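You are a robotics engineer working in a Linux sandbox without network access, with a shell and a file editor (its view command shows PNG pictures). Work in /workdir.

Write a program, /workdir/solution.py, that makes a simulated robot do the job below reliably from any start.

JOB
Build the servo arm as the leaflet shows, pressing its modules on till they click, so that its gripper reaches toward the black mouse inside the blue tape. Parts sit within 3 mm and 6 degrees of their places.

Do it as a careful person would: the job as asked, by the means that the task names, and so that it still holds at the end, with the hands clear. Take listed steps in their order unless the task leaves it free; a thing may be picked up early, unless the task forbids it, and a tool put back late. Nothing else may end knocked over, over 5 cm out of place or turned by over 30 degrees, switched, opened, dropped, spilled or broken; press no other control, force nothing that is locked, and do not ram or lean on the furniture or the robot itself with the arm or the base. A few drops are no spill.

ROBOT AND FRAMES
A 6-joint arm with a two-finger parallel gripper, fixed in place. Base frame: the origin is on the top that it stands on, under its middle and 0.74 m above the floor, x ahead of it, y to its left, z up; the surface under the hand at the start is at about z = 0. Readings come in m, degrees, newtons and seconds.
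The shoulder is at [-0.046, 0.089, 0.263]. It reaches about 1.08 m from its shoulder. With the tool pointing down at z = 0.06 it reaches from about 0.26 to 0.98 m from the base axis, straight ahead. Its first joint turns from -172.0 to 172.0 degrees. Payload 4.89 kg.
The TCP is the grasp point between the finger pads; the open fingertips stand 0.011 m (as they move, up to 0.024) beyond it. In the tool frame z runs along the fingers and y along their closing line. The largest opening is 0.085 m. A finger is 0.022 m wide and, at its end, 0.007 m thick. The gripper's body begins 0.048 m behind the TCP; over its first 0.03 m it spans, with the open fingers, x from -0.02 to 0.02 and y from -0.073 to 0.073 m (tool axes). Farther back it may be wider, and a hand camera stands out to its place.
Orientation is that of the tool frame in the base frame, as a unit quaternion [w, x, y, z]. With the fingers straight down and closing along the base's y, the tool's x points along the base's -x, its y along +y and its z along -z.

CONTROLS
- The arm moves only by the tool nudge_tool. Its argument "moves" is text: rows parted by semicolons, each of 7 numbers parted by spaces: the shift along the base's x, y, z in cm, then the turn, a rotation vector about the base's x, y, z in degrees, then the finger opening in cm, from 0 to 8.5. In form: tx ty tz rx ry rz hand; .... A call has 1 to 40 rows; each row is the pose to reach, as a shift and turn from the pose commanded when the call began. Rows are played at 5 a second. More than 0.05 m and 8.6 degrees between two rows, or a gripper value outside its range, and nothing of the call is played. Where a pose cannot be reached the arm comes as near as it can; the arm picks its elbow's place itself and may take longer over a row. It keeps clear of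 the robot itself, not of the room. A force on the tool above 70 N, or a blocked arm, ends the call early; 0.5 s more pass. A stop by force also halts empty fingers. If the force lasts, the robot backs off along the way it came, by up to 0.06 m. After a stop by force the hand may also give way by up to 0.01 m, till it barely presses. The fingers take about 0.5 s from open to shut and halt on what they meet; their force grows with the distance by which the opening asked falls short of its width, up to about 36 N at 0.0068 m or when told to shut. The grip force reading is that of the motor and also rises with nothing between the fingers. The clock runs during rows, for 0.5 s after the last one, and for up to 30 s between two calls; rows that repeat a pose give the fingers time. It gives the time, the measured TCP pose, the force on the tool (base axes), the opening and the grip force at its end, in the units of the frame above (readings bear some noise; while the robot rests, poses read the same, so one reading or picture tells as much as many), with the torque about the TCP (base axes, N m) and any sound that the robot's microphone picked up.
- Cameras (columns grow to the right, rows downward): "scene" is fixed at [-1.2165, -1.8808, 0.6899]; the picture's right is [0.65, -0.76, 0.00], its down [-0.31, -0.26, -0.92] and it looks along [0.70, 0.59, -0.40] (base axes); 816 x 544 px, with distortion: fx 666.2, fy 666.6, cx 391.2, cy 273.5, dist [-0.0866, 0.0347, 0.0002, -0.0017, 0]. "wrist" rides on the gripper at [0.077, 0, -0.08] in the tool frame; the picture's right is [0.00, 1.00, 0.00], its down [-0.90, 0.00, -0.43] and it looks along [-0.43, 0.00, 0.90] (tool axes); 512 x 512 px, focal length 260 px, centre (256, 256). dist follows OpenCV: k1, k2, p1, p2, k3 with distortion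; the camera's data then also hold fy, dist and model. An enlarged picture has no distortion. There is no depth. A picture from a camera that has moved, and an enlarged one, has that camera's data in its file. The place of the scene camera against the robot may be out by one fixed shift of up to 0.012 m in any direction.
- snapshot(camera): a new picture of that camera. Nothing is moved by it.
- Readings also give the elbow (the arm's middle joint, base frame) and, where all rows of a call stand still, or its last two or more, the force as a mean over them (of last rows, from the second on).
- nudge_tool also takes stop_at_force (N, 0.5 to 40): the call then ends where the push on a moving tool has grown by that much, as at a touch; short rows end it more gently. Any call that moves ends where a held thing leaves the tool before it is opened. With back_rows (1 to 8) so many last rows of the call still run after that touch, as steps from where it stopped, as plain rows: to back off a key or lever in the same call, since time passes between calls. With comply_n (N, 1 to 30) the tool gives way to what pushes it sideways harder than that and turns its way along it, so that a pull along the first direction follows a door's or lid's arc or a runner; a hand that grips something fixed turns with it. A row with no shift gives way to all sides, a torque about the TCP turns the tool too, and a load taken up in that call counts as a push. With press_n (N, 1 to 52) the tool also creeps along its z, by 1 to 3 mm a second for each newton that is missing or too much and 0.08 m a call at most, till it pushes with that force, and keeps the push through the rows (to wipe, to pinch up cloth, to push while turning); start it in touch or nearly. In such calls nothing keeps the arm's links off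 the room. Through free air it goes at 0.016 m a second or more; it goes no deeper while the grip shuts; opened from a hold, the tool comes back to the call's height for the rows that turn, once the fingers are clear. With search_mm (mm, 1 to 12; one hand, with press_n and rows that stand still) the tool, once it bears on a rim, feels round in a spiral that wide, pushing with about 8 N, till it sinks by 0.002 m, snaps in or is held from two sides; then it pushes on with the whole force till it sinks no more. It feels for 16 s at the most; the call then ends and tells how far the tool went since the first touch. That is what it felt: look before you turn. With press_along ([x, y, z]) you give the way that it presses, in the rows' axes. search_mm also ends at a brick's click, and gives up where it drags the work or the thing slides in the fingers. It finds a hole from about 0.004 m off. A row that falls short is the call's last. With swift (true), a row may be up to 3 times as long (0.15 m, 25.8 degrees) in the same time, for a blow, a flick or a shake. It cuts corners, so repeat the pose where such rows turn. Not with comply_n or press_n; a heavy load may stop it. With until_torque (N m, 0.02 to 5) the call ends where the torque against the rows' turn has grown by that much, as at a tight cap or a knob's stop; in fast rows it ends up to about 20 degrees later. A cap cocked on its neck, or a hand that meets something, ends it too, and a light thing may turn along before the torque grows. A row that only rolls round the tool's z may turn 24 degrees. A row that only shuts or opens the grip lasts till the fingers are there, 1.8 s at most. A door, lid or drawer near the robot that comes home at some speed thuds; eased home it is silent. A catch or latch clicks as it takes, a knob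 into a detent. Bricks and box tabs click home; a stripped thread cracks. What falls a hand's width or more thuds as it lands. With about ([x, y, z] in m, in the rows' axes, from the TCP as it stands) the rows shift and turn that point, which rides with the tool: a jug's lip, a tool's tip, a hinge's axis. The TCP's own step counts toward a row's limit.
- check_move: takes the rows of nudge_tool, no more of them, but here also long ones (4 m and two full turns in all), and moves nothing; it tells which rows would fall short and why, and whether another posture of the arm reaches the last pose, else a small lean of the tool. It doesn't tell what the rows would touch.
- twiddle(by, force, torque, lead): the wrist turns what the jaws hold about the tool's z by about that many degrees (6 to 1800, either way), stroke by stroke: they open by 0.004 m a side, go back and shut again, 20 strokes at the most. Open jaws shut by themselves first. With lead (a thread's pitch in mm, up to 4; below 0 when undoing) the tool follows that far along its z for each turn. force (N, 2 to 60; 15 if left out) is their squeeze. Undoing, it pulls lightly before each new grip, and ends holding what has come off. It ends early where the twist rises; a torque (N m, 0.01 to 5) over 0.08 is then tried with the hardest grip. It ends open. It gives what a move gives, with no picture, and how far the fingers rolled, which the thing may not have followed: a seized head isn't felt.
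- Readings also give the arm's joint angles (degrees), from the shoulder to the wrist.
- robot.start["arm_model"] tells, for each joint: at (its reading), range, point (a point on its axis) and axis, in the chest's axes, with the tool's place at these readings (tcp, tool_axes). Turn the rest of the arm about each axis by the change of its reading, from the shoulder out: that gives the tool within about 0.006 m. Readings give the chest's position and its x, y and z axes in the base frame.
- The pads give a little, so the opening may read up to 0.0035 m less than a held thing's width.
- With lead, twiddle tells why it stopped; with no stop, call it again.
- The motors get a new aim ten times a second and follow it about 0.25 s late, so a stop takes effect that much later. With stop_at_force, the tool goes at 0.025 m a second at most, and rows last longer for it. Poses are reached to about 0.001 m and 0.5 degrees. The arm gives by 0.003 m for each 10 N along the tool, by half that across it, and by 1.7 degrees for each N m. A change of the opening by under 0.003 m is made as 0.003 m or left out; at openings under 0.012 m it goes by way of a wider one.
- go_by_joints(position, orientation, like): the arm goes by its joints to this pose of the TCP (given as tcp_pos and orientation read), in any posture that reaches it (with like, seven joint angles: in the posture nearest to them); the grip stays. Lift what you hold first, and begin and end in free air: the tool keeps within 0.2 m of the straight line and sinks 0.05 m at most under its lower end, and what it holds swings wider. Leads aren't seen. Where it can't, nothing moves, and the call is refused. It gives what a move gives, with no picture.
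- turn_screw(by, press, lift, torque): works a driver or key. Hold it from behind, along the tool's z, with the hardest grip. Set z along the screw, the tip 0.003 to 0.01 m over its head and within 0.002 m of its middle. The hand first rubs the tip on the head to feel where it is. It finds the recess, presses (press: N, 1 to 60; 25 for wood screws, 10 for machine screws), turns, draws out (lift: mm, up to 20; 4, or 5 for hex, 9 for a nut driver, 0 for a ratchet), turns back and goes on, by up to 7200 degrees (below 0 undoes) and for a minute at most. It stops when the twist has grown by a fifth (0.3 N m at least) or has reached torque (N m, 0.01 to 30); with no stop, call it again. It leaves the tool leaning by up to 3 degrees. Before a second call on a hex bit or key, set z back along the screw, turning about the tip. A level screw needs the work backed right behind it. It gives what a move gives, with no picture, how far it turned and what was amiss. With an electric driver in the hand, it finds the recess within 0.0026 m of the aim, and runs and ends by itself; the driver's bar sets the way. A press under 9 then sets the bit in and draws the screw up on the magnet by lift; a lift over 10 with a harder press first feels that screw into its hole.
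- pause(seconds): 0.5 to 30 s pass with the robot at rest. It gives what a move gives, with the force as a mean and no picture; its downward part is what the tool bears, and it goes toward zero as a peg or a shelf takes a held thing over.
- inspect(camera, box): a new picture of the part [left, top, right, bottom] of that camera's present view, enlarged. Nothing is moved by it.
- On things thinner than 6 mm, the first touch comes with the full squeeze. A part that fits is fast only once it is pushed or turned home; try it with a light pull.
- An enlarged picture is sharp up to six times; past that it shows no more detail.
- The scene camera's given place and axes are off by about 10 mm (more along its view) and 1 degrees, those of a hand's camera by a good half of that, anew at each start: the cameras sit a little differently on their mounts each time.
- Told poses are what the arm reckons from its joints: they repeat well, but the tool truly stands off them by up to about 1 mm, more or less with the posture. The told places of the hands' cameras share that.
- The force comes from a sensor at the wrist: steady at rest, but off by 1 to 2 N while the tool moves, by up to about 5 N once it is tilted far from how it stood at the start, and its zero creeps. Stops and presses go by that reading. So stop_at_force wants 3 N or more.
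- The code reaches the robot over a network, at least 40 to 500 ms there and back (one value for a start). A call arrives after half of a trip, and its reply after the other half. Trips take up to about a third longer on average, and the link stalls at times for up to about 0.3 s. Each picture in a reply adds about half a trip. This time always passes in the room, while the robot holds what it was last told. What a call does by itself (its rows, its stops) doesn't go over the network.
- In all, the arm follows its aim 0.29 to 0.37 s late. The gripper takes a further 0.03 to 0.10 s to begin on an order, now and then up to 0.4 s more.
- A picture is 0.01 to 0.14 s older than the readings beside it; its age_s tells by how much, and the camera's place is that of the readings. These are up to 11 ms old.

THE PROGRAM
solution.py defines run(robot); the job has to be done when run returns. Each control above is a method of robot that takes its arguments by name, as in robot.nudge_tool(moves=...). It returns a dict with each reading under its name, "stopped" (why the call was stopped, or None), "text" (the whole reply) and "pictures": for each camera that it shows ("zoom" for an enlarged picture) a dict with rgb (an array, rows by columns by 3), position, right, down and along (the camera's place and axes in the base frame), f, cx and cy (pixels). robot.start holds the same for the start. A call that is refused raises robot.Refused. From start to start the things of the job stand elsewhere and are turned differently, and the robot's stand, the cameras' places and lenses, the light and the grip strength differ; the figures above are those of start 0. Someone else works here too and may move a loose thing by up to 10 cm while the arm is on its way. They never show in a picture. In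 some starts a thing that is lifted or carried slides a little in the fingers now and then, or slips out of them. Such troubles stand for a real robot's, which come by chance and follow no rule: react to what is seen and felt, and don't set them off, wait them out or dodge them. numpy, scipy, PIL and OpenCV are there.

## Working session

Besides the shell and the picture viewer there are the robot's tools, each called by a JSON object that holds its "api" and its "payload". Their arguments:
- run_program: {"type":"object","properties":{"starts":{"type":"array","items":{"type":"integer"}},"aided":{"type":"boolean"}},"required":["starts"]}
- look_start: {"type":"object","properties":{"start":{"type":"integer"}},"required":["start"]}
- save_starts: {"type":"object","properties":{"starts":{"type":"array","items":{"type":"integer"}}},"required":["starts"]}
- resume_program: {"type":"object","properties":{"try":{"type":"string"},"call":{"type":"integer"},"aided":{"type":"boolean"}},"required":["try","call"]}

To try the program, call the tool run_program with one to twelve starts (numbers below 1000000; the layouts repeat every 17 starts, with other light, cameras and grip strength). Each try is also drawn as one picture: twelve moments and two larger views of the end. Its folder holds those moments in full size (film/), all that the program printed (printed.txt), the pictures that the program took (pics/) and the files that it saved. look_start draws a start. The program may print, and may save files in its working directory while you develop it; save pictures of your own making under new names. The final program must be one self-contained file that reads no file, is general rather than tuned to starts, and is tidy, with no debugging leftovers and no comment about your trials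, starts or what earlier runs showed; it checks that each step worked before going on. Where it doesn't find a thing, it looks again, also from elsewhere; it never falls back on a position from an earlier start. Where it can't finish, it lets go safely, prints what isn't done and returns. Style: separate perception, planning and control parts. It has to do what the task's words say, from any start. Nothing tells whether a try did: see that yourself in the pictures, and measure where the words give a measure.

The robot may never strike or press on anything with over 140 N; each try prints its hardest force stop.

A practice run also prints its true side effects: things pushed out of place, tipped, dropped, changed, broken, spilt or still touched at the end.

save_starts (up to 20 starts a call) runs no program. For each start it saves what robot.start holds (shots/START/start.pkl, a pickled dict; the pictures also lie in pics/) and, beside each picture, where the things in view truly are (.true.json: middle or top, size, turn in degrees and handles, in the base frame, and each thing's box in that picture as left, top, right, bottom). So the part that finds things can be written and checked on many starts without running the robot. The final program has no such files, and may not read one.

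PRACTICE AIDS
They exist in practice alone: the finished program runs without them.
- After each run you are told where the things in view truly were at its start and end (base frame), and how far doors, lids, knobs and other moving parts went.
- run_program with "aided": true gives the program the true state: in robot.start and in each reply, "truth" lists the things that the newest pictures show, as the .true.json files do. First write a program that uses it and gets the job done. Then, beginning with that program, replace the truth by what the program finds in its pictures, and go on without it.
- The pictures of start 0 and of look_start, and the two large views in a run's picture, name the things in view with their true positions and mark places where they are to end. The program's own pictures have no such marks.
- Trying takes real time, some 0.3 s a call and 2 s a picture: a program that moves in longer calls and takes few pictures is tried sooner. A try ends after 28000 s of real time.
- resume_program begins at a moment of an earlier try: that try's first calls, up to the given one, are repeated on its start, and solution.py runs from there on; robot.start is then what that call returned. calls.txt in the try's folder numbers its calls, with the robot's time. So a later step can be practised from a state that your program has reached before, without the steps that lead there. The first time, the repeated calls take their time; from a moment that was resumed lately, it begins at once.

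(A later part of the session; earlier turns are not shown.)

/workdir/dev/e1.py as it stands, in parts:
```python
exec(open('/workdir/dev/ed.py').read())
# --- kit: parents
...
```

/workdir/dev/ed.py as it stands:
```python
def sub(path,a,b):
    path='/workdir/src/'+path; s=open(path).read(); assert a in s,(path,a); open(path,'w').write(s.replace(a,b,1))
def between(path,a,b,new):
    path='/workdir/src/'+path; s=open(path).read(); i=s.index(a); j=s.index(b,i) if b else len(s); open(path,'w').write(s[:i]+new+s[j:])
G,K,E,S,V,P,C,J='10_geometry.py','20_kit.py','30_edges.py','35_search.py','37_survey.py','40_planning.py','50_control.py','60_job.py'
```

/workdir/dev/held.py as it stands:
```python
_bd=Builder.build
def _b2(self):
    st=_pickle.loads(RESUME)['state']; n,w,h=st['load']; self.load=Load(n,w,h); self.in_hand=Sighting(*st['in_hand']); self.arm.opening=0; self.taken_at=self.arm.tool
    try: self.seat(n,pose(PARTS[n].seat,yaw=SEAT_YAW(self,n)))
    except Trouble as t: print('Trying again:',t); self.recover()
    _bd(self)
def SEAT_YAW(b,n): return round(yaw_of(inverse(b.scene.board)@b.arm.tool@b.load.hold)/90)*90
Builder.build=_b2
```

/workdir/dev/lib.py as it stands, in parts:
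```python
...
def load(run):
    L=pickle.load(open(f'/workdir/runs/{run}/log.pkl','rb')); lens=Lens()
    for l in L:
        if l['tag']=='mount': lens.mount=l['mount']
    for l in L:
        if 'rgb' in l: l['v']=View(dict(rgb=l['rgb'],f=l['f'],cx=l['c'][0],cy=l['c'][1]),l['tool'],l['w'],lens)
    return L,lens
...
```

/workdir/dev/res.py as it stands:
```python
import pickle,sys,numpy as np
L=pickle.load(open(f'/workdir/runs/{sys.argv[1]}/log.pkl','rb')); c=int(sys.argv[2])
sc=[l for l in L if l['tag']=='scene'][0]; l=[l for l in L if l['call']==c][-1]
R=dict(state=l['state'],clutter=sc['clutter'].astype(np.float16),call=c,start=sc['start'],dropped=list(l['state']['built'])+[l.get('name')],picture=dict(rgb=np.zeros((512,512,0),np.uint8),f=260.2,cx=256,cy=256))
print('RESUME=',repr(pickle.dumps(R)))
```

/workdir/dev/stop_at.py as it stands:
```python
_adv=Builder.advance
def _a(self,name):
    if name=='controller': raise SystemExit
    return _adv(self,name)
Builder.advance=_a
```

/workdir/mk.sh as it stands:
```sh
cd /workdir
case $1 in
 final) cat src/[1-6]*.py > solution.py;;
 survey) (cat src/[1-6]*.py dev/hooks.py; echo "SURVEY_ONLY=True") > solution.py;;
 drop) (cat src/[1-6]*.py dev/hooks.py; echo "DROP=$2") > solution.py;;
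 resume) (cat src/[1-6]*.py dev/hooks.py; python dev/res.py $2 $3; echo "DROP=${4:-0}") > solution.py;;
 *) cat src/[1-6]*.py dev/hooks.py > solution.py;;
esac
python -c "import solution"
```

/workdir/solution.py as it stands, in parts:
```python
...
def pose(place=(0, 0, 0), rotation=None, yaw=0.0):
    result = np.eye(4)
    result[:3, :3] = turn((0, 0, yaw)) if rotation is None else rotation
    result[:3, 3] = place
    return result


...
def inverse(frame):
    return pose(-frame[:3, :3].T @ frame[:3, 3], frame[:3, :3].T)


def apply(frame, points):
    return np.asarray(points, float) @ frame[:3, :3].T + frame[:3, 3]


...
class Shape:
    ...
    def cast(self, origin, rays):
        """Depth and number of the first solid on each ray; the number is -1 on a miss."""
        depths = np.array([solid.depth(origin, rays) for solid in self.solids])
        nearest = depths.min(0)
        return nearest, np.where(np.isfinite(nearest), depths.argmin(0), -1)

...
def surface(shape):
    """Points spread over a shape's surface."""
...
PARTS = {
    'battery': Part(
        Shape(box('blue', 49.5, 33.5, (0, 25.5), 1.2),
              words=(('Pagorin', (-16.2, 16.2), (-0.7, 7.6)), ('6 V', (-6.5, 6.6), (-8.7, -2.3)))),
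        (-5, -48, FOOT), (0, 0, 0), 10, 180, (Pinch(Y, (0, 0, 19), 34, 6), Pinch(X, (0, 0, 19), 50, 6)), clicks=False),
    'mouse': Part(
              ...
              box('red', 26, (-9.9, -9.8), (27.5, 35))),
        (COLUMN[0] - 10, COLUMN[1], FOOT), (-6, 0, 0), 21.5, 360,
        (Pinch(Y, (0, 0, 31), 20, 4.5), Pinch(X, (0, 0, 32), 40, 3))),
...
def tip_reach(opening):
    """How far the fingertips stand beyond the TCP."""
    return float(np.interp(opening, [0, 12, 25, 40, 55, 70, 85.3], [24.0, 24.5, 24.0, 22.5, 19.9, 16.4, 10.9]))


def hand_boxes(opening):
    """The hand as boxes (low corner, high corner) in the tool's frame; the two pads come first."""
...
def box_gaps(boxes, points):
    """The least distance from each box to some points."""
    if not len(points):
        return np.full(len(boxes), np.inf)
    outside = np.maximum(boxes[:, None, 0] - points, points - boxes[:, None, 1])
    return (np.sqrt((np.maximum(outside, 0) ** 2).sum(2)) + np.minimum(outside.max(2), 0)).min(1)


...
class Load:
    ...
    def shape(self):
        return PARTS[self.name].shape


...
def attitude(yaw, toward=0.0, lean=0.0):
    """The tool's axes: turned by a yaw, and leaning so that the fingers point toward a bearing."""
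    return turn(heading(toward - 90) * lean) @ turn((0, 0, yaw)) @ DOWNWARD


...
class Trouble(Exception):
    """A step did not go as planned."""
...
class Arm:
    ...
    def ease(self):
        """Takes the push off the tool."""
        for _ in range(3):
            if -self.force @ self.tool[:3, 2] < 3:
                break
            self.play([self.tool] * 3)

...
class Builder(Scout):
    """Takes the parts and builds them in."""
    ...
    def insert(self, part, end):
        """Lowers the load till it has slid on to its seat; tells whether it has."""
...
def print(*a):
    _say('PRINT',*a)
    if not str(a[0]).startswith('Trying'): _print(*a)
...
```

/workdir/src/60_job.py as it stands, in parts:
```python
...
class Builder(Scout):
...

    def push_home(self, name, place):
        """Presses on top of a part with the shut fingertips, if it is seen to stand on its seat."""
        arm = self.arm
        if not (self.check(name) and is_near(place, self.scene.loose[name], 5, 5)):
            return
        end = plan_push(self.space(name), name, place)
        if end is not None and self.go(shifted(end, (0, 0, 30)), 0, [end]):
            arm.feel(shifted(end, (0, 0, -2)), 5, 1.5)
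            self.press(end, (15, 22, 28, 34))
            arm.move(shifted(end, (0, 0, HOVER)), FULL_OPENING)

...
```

{"api": "resume_program", "payload": {"try": "031_start254321", "call": 176, "aided": true}}

```text
start 254321: the program crashed; ended at 329 s after 0 calls; force stops 0; side effects: arm stop is still touched; picture: runs/033_start254321/film.png
truly, at the start (base frame, m): arm battery middle [0.355, 0.308, 0.013], turned -16.0 degrees; black mouse middle [0.446, 0.368, 0.016], turned -79.0 degrees; servo controller middle [0.598, -0.013, 0.012], turned -92.0 degrees; red stop button middle [0.301, 0.379, 0.013], turned -103.0 degrees; base servo middle [0.84, 0.347, 0.024], turned -35.0 degrees; turntable middle [0.678, 0.063, 0.012], turned -68.0 degrees; shoulder servo middle [0.835, 0.282, 0.024], turned -173.0 degrees; upper arm link middle [0.856, 0.214, 0.039], turned -116.0 degrees; blue elbow servo middle [1.001, 0.217, 0.024], turned 151.0 degrees; forearm tube middle [0.63, 0.391, 0.013], turned 10.0 degrees; counterweight middle [0.789, 0.147, 0.008], turned -133.0 degrees; wrist servo middle [0.269, 0.275, 0.033], turned -128.0 degrees; small gripper middle [0.414, 0.118, 0.06], turned -131.0 degrees; white camera middle [0.377, 0.393, 0.013], turned -168.0 degrees; wooden gripper stand middle [0.305, 0.165, 0.047], turned 0.0 degrees; arm base board middle [0.605, 0.22, 0.019], turned 0.0 degrees
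truly, at the end (base frame, m): arm battery middle [0.6, 0.172, 0.029], turned 0.0 degrees; black mouse middle [0.52, 0.255, 0.03], turned 0.0 degrees; servo controller middle [0.598, -0.013, 0.012], turned -92.0 degrees; red stop button middle [0.52, 0.172, 0.071], turned -135.0 degrees; base servo middle [0.84, 0.347, 0.024], turned -35.0 degrees; turntable middle [0.678, 0.063, 0.012], turned -68.0 degrees; shoulder servo middle [0.835, 0.282, 0.024], turned -173.0 degrees; upper arm link middle [0.856, 0.214, 0.039], turned -116.0 degrees; blue elbow servo middle [1.001, 0.217, 0.024], turned 151.0 degrees; forearm tube middle [0.63, 0.391, 0.013], turned 10.0 degrees; counterweight middle [0.789, 0.147, 0.008], turned -133.0 degrees; wrist servo middle [0.269, 0.275, 0.033], turned -128.0 degrees; small gripper middle [0.414, 0.118, 0.06], turned -131.0 degrees; white camera middle [0.377, 0.393, 0.013], turned -168.0 degrees; arm base board middle [0.605, 0.22, 0.019], turned 0.0 degrees; wooden gripper stand middle [0.305, 0.165, 0.047], turned 0.0 degrees
Traceback (most recent call last):
  File "solution.py", line 2675, in run
    global _RND; _RND=_random.Random(str(robot.start['tcp_pos'])+str(robot.start['pictures']['wrist']['rgb'].sum()))
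                                                                     ~~~~~~~~~~~~~~~~~~~~~~~^^^^^^^^^
KeyError: 'wrist'
```

```bash
cd /workdir && d=$(ls -d runs/033*); cat $d/log.txt | sed "s/{'press_n': /p/; s/{'stop_at_force': /s/; s/\['the tool.*//" | cut -c1-115 | head -45
```

```text
cat: runs/033_start254321/log.txt: No such file or directory
```

```bash
cd /workdir && sed -i "s/str(robot.start\['pictures'\]\['wrist'\]\['rgb'\].sum()))/str(sum(p['rgb'].sum() for k,p in robot.start.get('pictures',{}).items() if k=='wrist')))/" dev/hooks.py && sh mk.sh resume 031_start254321 176 && cat dev/stop_at.py dev/held.py >> solution.py && echo "MOST_TILT=20" >> solution.py && python -c "import solution"
```

```text
(no output)
```

{"api": "resume_program", "payload": {"try": "031_start254321", "call": 175, "aided": true}}

```text
start 254321: the program ran to its end; ended at 362 s after 17 calls; force stops 0; side effects: none; picture: runs/034_start254321/film.png
truly, at the start (base frame, m): arm battery middle [0.355, 0.308, 0.013], turned -16.0 degrees; black mouse middle [0.446, 0.368, 0.016], turned -79.0 degrees; servo controller middle [0.598, -0.013, 0.012], turned -92.0 degrees; red stop button middle [0.301, 0.379, 0.013], turned -103.0 degrees; base servo middle [0.84, 0.347, 0.024], turned -35.0 degrees; turntable middle [0.678, 0.063, 0.012], turned -68.0 degrees; shoulder servo middle [0.835, 0.282, 0.024], turned -173.0 degrees; upper arm link middle [0.856, 0.214, 0.039], turned -116.0 degrees; blue elbow servo middle [1.001, 0.217, 0.024], turned 151.0 degrees; forearm tube middle [0.63, 0.391, 0.013], turned 10.0 degrees; counterweight middle [0.789, 0.147, 0.008], turned -133.0 degrees; wrist servo middle [0.269, 0.275, 0.033], turned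 -128.0 degrees; small gripper middle [0.414, 0.118, 0.06], turned -131.0 degrees; white camera middle [0.377, 0.393, 0.013], turned -168.0 degrees; wooden gripper stand middle [0.305, 0.165, 0.047], turned 0.0 degrees; arm base board middle [0.605, 0.22, 0.019], turned 0.0 degrees
truly, at the end (base frame, m): arm battery middle [0.6, 0.172, 0.029], turned 0.0 degrees; black mouse middle [0.52, 0.255, 0.03], turned 0.0 degrees; servo controller middle [0.598, -0.013, 0.012], turned -92.0 degrees; red stop button middle [0.52, 0.172, 0.03], turned -89.0 degrees; base servo middle [0.84, 0.347, 0.024], turned -35.0 degrees; turntable middle [0.678, 0.063, 0.012], turned -68.0 degrees; shoulder servo middle [0.835, 0.282, 0.024], turned -173.0 degrees; upper arm link middle [0.856, 0.214, 0.039], turned -116.0 degrees; blue elbow servo middle [1.001, 0.217, 0.024], turned 151.0 degrees; forearm tube middle [0.63, 0.391, 0.013], turned 10.0 degrees; counterweight middle [0.789, 0.147, 0.008], turned -133.0 degrees; wrist servo middle [0.269, 0.275, 0.033], turned -128.0 degrees; small gripper middle [0.414, 0.118, 0.06], turned -131.0 degrees; white camera middle [0.377, 0.393, 0.013], turned -168.0 degrees; arm base board middle [0.605, 0.22, 0.019], turned 0.0 degrees; wooden gripper stand middle [0.305, 0.165, 0.047], turned 0.0 degrees
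drops 0 slips 0 other retries 0
```

```bash
cd /workdir && d=$(ls -d runs/034*); cat $d/log.txt | sed "s/{'press_n': /p/; s/{'stop_at_force': /s/; s/\['the tool.*//" | cut -c1-115 | head -45
```

```text
[179 330s]    slide_in_hand [-0.77 -0.04  3.95] [-0.01  8.    0.  ] (0.1s)
[179 330s]    fit_mate [1.] [-0.08 -0.48  0.1 ] [-0.  0. -0.] (0.1s)
[181 335s]       s6} h 15.9 [0.07 0.2 ] F [0.5 0.8 0.1] Tz -0.01 w 29.6 []
[182 338s]       s5} h 10.5 [0.17 0.2 ] F [0.6 0.4 0.6] Tz -0.01 w 29.6 ['stopped in row 6: touch']
[183 340s]       p7} h 10.4 [0.47 0.5 ] F [1.3 2.7 5.3] Tz -0.03 w 29.6 []
[184 342s]       p7} h 9.9 [ 0.57 -0.1 ] F [1.8 2.7 6.4] Tz -0.03 w 29.6 []
[185 344s]       p7} h 9.8 [-0.23  0.1 ] F [2.  1.  5.2] Tz -0.03 w 29.6 []
[186 347s]       p7} h 9.8 [-0.13  0.1 ] F [1.8 1.5 7.2] Tz -0.03 w 29.6 []
[187 349s]       p7} h 8.3 [-1.43 -0.1 ] F [0.3 0.4 5.2] Tz 0.01 w 29.6 []
[188 352s]       p7} h 7.6 [-1.43 -0.4 ] F [-1.   0.6  5.8] Tz -0.01 w 29.6 []
[189 354s]       p7} h 4.3 [-1.53 -1.1 ] F [-3.5  2.9  6.2] Tz -0.33 w 30.0 []
[190 356s]       p7} h -0.6 [-1.73 -1.  ] F [-3.9  2.2  6.7] Tz -0.03 w 30.0 ['heard: snap']
[193 362s] end cpu 1
```

```bash
cd /workdir && sh mk.sh resume 031_start254321 176 && cat dev/stop_at.py dev/held.py >> solution.py && python -c "import solution"
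```

```text
(no output)
```

{"api": "resume_program", "payload": {"try": "031_start254321", "call": 175, "aided": true}}

```text
start 254321: the program ran to its end; ended at 362 s after 17 calls; force stops 0; side effects: none; picture: runs/035_start254321/film.png
truly, at the start (base frame, m): arm battery middle [0.355, 0.308, 0.013], turned -16.0 degrees; black mouse middle [0.446, 0.368, 0.016], turned -79.0 degrees; servo controller middle [0.598, -0.013, 0.012], turned -92.0 degrees; red stop button middle [0.301, 0.379, 0.013], turned -103.0 degrees; base servo middle [0.84, 0.347, 0.024], turned -35.0 degrees; turntable middle [0.678, 0.063, 0.012], turned -68.0 degrees; shoulder servo middle [0.835, 0.282, 0.024], turned -173.0 degrees; upper arm link middle [0.856, 0.214, 0.039], turned -116.0 degrees; blue elbow servo middle [1.001, 0.217, 0.024], turned 151.0 degrees; forearm tube middle [0.63, 0.391, 0.013], turned 10.0 degrees; counterweight middle [0.789, 0.147, 0.008], turned -133.0 degrees; wrist servo middle [0.269, 0.275, 0.033], turned -128.0 degrees; small gripper middle [0.414, 0.118, 0.06], turned -131.0 degrees; white camera middle [0.377, 0.393, 0.013], turned -168.0 degrees; wooden gripper stand middle [0.305, 0.165, 0.047], turned 0.0 degrees; arm base board middle [0.605, 0.22, 0.019], turned 0.0 degrees
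truly, at the end (base frame, m): arm battery middle [0.6, 0.172, 0.029], turned 0.0 degrees; black mouse middle [0.52, 0.255, 0.03], turned 0.0 degrees; servo controller middle [0.598, -0.013, 0.012], turned -92.0 degrees; red stop button middle [0.52, 0.172, 0.03], turned -89.0 degrees; base servo middle [0.84, 0.347, 0.024], turned -35.0 degrees; turntable middle [0.678, 0.063, 0.012], turned -68.0 degrees; shoulder servo middle [0.835, 0.282, 0.024], turned -173.0 degrees; upper arm link middle [0.856, 0.214, 0.039], turned -116.0 degrees; blue elbow servo middle [1.001, 0.217, 0.024], turned 151.0 degrees; forearm tube middle [0.63, 0.391, 0.013], turned 10.0 degrees; counterweight middle [0.789, 0.147, 0.008], turned -133.0 degrees; wrist servo middle [0.269, 0.275, 0.033], turned -128.0 degrees; small gripper middle [0.414, 0.118, 0.06], turned -131.0 degrees; white camera middle [0.377, 0.393, 0.013], turned -168.0 degrees; arm base board middle [0.605, 0.22, 0.019], turned 0.0 degrees; wooden gripper stand middle [0.305, 0.165, 0.047], turned 0.0 degrees
drops 0 slips 0 other retries 0
```

```bash
cd /workdir && d=$(ls -d runs/035*); cat $d/log.txt | sed "s/{'press_n': /p/; s/{'stop_at_force': /s/; s/\['the tool.*//" | cut -c1-125 | grep -v "p7}" | head -30
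```

```text
[179 330s]    fit_mate [1.] [-0.08 -0.53  0.1 ] [-0.  0. -0.] (0.0s)
[180 333s]       s6} h 15.7 [-0.18  0.31] F [-0.2  0.1  0.1] Tz 0.01 w 30.0 []
[181 336s]       s5} h 10.0 [ 0.02 -0.09] F [0.  0.  0.9] Tz 0.01 w 30.0 ['stopped in row 7: touch']
[190 356s]       p12} h -0.3 [0.52 0.51] F [-3.7  0.2 11.8] Tz 0.03 w 30.0 ['heard: snap']
[193 362s] end cpu 1
```

```bash
cd /workdir && cat > dev/force.py <<'EOF'
_SEEN=set(); _aim=Builder.aim_at; _press=Builder.press
def _aim2(self,name,seat):
    r=_aim(self,name,seat)
    if PARTS[name].clicks and name not in _SEEN:
        _SEEN.add(name); raise Trouble('test drop (forced regrip)')
    return r
def _press2(self,end,forces):
    if self.load is not None and ('p',self.load.name) not in _SEEN:
        _SEEN.add(('p',self.load.name)); return self.arm.ease()
    return _press(self,end,forces)
Builder.aim_at=_aim2; Builder.press=_press2
EOF
sh mk.sh && cat dev/force.py >> solution.py && python -c "import solution"
```

```text
(no output)
```

{"api": "run_program", "payload": {"starts": [30,40], "aided": true}}

```text
start 30: the program ran to its end; ended at 1750 s after 976 calls; force stops 0; side effects: none; picture: runs/036_start30/film.png
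truly, at the start (base frame, m): arm battery middle [0.198, 0.3, 0.013], turned -48.0 degrees; black mouse middle [0.523, 0.409, 0.016], turned 18.0 degrees; servo controller middle [0.173, 0.165, 0.012], turned 70.0 degrees; red stop button middle [0.192, 0.468, 0.013], turned -104.0 degrees; base servo middle [0.771, 0.412, 0.024], turned 123.0 degrees; turntable middle [0.779, 0.172, 0.012], turned -49.0 degrees; shoulder servo middle [0.864, 0.082, 0.024], turned 27.0 degrees; upper arm link middle [0.924, 0.25, 0.039], turned 18.0 degrees; blue elbow servo middle [0.786, 0.329, 0.024], turned 8.0 degrees; forearm tube middle [0.869, 0.466, 0.013], turned -91.0 degrees; counterweight middle [0.87, 0.3, 0.008], turned -4.0 degrees; wrist servo middle [0.341, 0.329, 0.033], turned 157.0 degrees; small gripper middle [0.471, 0.14, 0.06], turned -79.0 degrees; white camera middle [0.265, 0.352, 0.013], turned -137.0 degrees; arm base board middle [0.555, 0.27, 0.019], turned 0.0 degrees; wooden gripper stand middle [0.255, 0.215, 0.047], turned 0.0 degrees
truly, at the end (base frame, m): arm battery middle [0.55, 0.222, 0.029], turned 0.0 degrees; black mouse middle [0.47, 0.305, 0.03], turned 0.0 degrees; servo controller middle [0.633, 0.222, 0.029], turned 0.0 degrees; red stop button middle [0.47, 0.222, 0.03], turned -89.0 degrees; base servo middle [0.62, 0.305, 0.04], turned 0.0 degrees; turntable middle [0.63, 0.305, 0.066], turned 0.0 degrees; shoulder servo middle [0.638, 0.305, 0.091], turned 0.0 degrees; upper arm link middle [0.63, 0.305, 0.144], turned 0.0 degrees; blue elbow servo middle [0.637, 0.305, 0.197], turned 0.0 degrees; forearm tube middle [0.59, 0.305, 0.223], turned 0.0 degrees; counterweight middle [0.659, 0.305, 0.234], turned 0.0 degrees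; wrist servo middle [0.495, 0.304, 0.215], turned 0.0 degrees; small gripper middle [0.47, 0.305, 0.162], turned 0.0 degrees; white camera middle [0.494, 0.305, 0.251], turned 0.0 degrees; arm base board middle [0.555, 0.27, 0.019], turned 0.0 degrees
The servo arm is built.
drops 0 slips 2 other retries 3

start 40: the program ran to its end; ended at 1526 s after 923 calls; force stops 0; side effects: none; picture: runs/036_start40/film.png
truly, at the start (base frame, m): arm battery middle [0.381, -0.338, 0.013], turned -105.0 degrees; black mouse middle [0.543, -0.425, 0.016], turned -167.0 degrees; servo controller middle [0.312, -0.11, 0.012], turned 140.0 degrees; red stop button middle [0.647, -0.057, 0.013], turned -117.0 degrees; base servo middle [0.866, -0.428, 0.024], turned -135.0 degrees; turntable middle [0.867, -0.536, 0.012], turned -59.0 degrees; shoulder servo middle [0.862, -0.641, 0.024], turned -26.0 degrees; upper arm link middle [0.647, -0.579, 0.039], turned -76.0 degrees; blue elbow servo middle [0.978, -0.333, 0.024], turned -172.0 degrees; forearm tube middle [0.734, -0.147, 0.013], turned -53.0 degrees; counterweight middle [0.664, -0.468, 0.008], turned -176.0 degrees; wrist servo middle [0.541, 0.038, 0.033], turned -76.0 degrees; small gripper middle [0.556, -0.095, 0.06], turned -41.0 degrees; white camera middle [0.473, -0.161, 0.013], turned -171.0 degrees
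truly, at the end (base frame, m): arm battery middle [0.617, -0.303, 0.029], turned -45.0 degrees; black mouse middle [0.619, -0.187, 0.03], turned -45.0 degrees; servo controller middle [0.675, -0.361, 0.029], turned -45.0 degrees; red stop button middle [0.56, -0.246, 0.03], turned -137.0 degrees; base servo middle [0.725, -0.294, 0.04], turned -45.0 degrees; turntable middle [0.732, -0.301, 0.066], turned -45.0 degrees; shoulder servo middle [0.737, -0.306, 0.091], turned -45.0 degrees; upper arm link middle [0.732, -0.3, 0.144], turned -45.0 degrees; blue elbow servo middle [0.737, -0.306, 0.197], turned -45.0 degrees; forearm tube middle [0.704, -0.273, 0.223], turned -45.0 degrees; counterweight middle [0.753, -0.321, 0.234], turned -45.0 degrees; wrist servo middle [0.635, -0.205, 0.215], turned -45.0 degrees; small gripper middle [0.619, -0.187, 0.162], turned -45.0 degrees; white camera middle [0.636, -0.204, 0.251], turned -45.0 degrees; arm base board middle [0.654, -0.272, 0.019], turned -45.0 degrees
The servo arm is built.
drops 0 slips 0 other retries 2
```

```bash
cd /workdir && for f in runs/036_*/log.txt; do echo $f; grep -A1 -E "push_home|PRINT" $f | grep -v -E "^--|recover|forced|withdraw|end cpu" | cut -c1-110 | sed 's/^\[[0-9]* [0-9]*s\] *//' | paste -sd' ' | sed 's/push_home/\npush_home/g; s/PRINT/\nPRINT/g' | cut -c1-130; done
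```

```text
runs/036_start30/log.txt

PRINT Trying again: the stop button has tilted in the fingers. 
push_home stop button examine stop button 0.89 [ 0.87 -0.63  0.21] [ 0.  0. -0.] (0.3s) 
push_home controller examine controller 0.80 [ 0.89 -0.84  0.22] [ 0.01 -0.   -0.71] (0.6s) 
PRINT Trying again: the part slipped out of the fingers. 
push_home base servo examine base servo 0.81 [-0.03 -0.95  0.03] [0.   0.   0.32] (0.5s) 
PRINT Trying again: the base servo is not home. 
push_home turntable examine turntable 0.72 [ 0.57 -0.83  0.09] [-0.    0.   -0.38] (0.2s) 
PRINT Trying again: the part slipped out of the fingers. 
push_home shoulder servo examine shoulder servo 0.85 [0.84 0.09 0.23] [-0.    0.01 -0.41] (0.7s) 
push_home upper arm link examine upper arm link 0.91 [0.77 0.13 0.18] [-0.    0.   -0.11] (0.4s) 
push_home elbow servo examine elbow servo 0.79 [0.81 0.23 0.22] [0.   0.01 0.12] (0.7s) 
PRINT Trying again: the forearm has tilted in the fingers. 
push_home forearm examine forearm 0.75 [ 0.45 -0.14  0.95] [ 0.   -0.01 -0.03] (0.3s) 
push_home counterweight examine counterweight 0.92 [0.82 0.17 0.13] [ 0.    0.   -0.19] (0.3s) 
push_home wrist servo examine wrist servo 0.69 [ 1.66 -0.3   0.01] [ 0.01 -0.   -0.53] (0.4s) 
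push_home gripper examine gripper 0.89 [ 0.01 -0.71  0.22] [-0.03 -0.01 -0.17] (0.4s) 
push_home camera examine camera 0.78 [ 0.36 -0.51  0.12] [ 0.   -0.   -0.59] (0.7s) 
PRINT The servo arm is built.
runs/036_start40/log.txt

PRINT Trying again: the fingers did not close on the controller. 
push_home controller examine controller 0.81 [-0.07 -0.05  0.21] [ 0.   -0.   -0.09] (0.3s) 
push_home base servo examine base servo 0.88 [ 0.56 -0.56  0.02] [-0.   -0.   -0.41] (0.4s) 
PRINT Trying again: the base servo is not home. 
push_home turntable examine turntable 0.74 [0.84 0.22 0.1 ] [ 0.   -0.   -0.36] (0.2s) 
push_home shoulder servo examine shoulder servo 0.81 [ 0.36 -0.56  0.18] [ 0.    0.   -0.11] (0.7s) 
push_home upper arm link examine upper arm link 0.90 [ 0.28 -0.7   0.11] [ 0.    0.   -0.05] (0.4s) 
push_home elbow servo examine elbow servo 0.79 [ 0.6  -0.89  0.2 ] [ 0.01  0.01 -0.14] (0.8s) 
push_home forearm examine forearm 0.73 [0.24 0.15 0.88] [-0.   -0.   -0.07] (0.3s) 
push_home counterweight examine counterweight 0.89 [ 0.4  -0.62  0.14] [0.   0.   0.09] (0.4s) 
push_home wrist servo examine wrist servo 0.70 [-0.31 -0.24  0.09] [ 0.01 -0.   -0.49] (0.5s) 
push_home gripper examine gripper 0.87 [-0.54 -0.5   0.26] [-0.01  0.01 -0.28] (0.5s) 
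push_home camera examine camera 0.75 [-0.24 -0.71  0.12] [-0.    0.    0.04] (0.4s) 
PRINT The servo arm is built.
```

```bash
cd /workdir && grep -A16 "push_home base servo" runs/036_start40/log.txt | sed "s/{'press_n': /p/; s/{'stop_at_force': /s/" | cut -c1-130; python - <<'EOF'
import sys; sys.path.insert(0,'/workdir')
from solution import *
part=PARTS['base servo']; own=surface(part.shape)
for mx in (-6,-9,-12):
  above=np.r_[mx,0,60.]; top=above-np.array(Z)*part.shape.cast(above,-np.array([Z],float))[0][0]
  print(mx,top,[round(-box_gaps(hand_boxes(0),apply(inverse(pose(top,attitude(y))@pose((0,0,-tip_reach(0)))),own)).min(),1) for y in (0,90,180,270)])
EOF
```

```text
[302 508s] push_home base servo
[303 508s]    examine base servo 0.88 [ 0.56 -0.56  0.02] [-0.   -0.   -0.41] (0.4s)
[304 508s]    examine base servo 0.88 [-0.03  0.01  0.03] [-0.   -0.   -0.03] (0.6s)
[304 508s] PRINT Trying again: the base servo is not home.
[304 508s] recover
[306 513s] advance base servo
[309 514s]    examine base servo 0.88 [-0.01  0.04  0.03] [-0.   -0.   -0.05] (0.4s)
[317 524s]    fit_mate [0.95] [-0.24 -0.03  0.09] [-0. -0.  0.] (0.1s)
[318 529s]       s6} h 27.5 [-0.44 -0.39] F [-0.7  0.6 -0.2] Tz 0.01 w 19.9 []
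[319 534s]       s5} h -0.2 [ 0.46 -0.29] F [-0.4  0.5  0.8] Tz -0.01 w 19.9 ['stopped in row 21: touch']
[320 535s]       p12} h -0.3 [ 0.86 -0.49] F [-3.3  1.8 11.2] Tz -0.03 w 19.9 []
[321 537s]       p18} h -0.4 [ 0.96 -0.49] F [-5.9  3.9 17.5] Tz -0.07 w 19.9 []
[322 539s]       p22} h -1.3 [ 0.66 -0.29] F [-7.5  4.7 22. ] Tz -0.03 w 19.9 ['heard: snap']
[330 550s] advance turntable
[330 550s]    plan_remedy turntable w 56 lean 15/15 tip 0 room 9.0 from [ 867. -536.   11.] tilt 0 up [0. 0. 1.] to [ 780. -485.  
[333 558s]    examine turntable 0.98 [-0.05  0.99  0.03] [-0.   -0.   -0.27] (0.1s)
[338 565s] put_down
-6 [-6.   0.  36.1] [np.float64(1.9), np.float64(2.0), np.float64(1.9), np.float64(2.0)]
-9 [-9.   0.  36.1] [np.float64(-0.1), np.float64(-0.1), np.float64(-0.1), np.float64(-0.1)]
-12 [-12.    0.   36.1] [np.float64(-0.1), np.float64(-0.1), np.float64(-0.1), np.float64(-0.1)]
```

```bash
cd /workdir && python - <<'EOF'
exec(open('/workdir/dev/ed.py').read())
sub(K,'FOOT), (-6, 0, 0), 21.5','FOOT), (-9, 0, 0), 21.5')
EOF
c=$(grep "advance base servo" runs/036_start40/log.txt | tail -2 | head -1 | sed 's/^\[\([0-9]*\).*/\1/'); echo $c; sed -n "${c}p" runs/036_start40/calls.txt; sh mk.sh resume 036_start40 $c && cat dev/force.py >> solution.py && sed "s/'controller'/'shoulder servo'/" dev/stop_at.py >> solution.py && echo "_SEEN.update(PARTS)" >> solution.py && python -c "import solution"
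```

```text
287
287 477.6 s inspect
```

```bash
cd /workdir && cat mk.sh && wc -l src/*.py && cat dev/force.py && ls runs | tail -20
```

```text
cd /workdir
case $1 in
 final) cat src/[1-6]*.py > solution.py;;
 survey) (cat src/[1-6]*.py dev/hooks.py; echo "SURVEY_ONLY=True") > solution.py;;
 drop) (cat src/[1-6]*.py dev/hooks.py; echo "DROP=$2") > solution.py;;
 resume) (cat src/[1-6]*.py dev/hooks.py; python dev/res.py $2 $3; echo "DROP=${4:-0}") > solution.py;;
 *) cat src/[1-6]*.py dev/hooks.py > solution.py;;
esac
python -c "import solution"
   289 src/10_geometry.py
   165 src/20_kit.py
   260 src/30_edges.py
   276 src/35_search.py
   231 src/37_survey.py
   711 src/40_planning.py
   149 src/50_control.py
   510 src/60_job.py
  2591 total
_SEEN=set(); _aim=Builder.aim_at; _press=Builder.press
def _aim2(self,name,seat):
    r=_aim(self,name,seat)
    if PARTS[name].clicks and name not in _SEEN:
        _SEEN.add(name); raise Trouble('test drop (forced regrip)')
    return r
def _press2(self,end,forces):
    if self.load is not None and ('p',self.load.name) not in _SEEN:
        _SEEN.add(('p',self.load.name)); return self.arm.ease()
    return _press(self,end,forces)
Builder.aim_at=_aim2; Builder.press=_press2
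029_start2040
030_start120988
030_start254321
030_start31007
030_start333333
030_start415926
030_start48211
030_start535897
030_start602214
030_start718281
030_start77345
030_start866025
030_start999331
031_start254321
032_start254321
033_start254321
034_start254321
035_start254321
036_start30
036_start40
```

```bash
cd /workdir && sed -n 270,300p runs/036_start40/calls.txt | cut -c1-200
```

```text
270 453.5 s nudge_tool
271 453.6 s inspect
272 454.9 s nudge_tool
273 456.6 s nudge_tool
274 456.7 s check_move
275 459.4 s nudge_tool
276 464.2 s nudge_tool
277 465.5 s nudge_tool
278 467.2 s nudge_tool
279 467.4 s check_move
280 472.2 s nudge_tool
281 472.3 s inspect
282 472.4 s check_move
283 474.7 s nudge_tool
284 474.8 s inspect
285 474.9 s check_move
286 477.6 s nudge_tool
287 477.6 s inspect
288 482.3 s check_move
289 487.2 s nudge_tool
290 487.3 s inspect
291 489.3 s nudge_tool
292 491.8 s nudge_tool
293 493.7 s nudge_tool
294 493.7 s inspect
295 495.3 s nudge_tool
296 495.4 s check_move
297 497.9 s nudge_tool
298 498.0 s inspect
299 500.3 s nudge_tool
300 505.2 s nudge_tool
```

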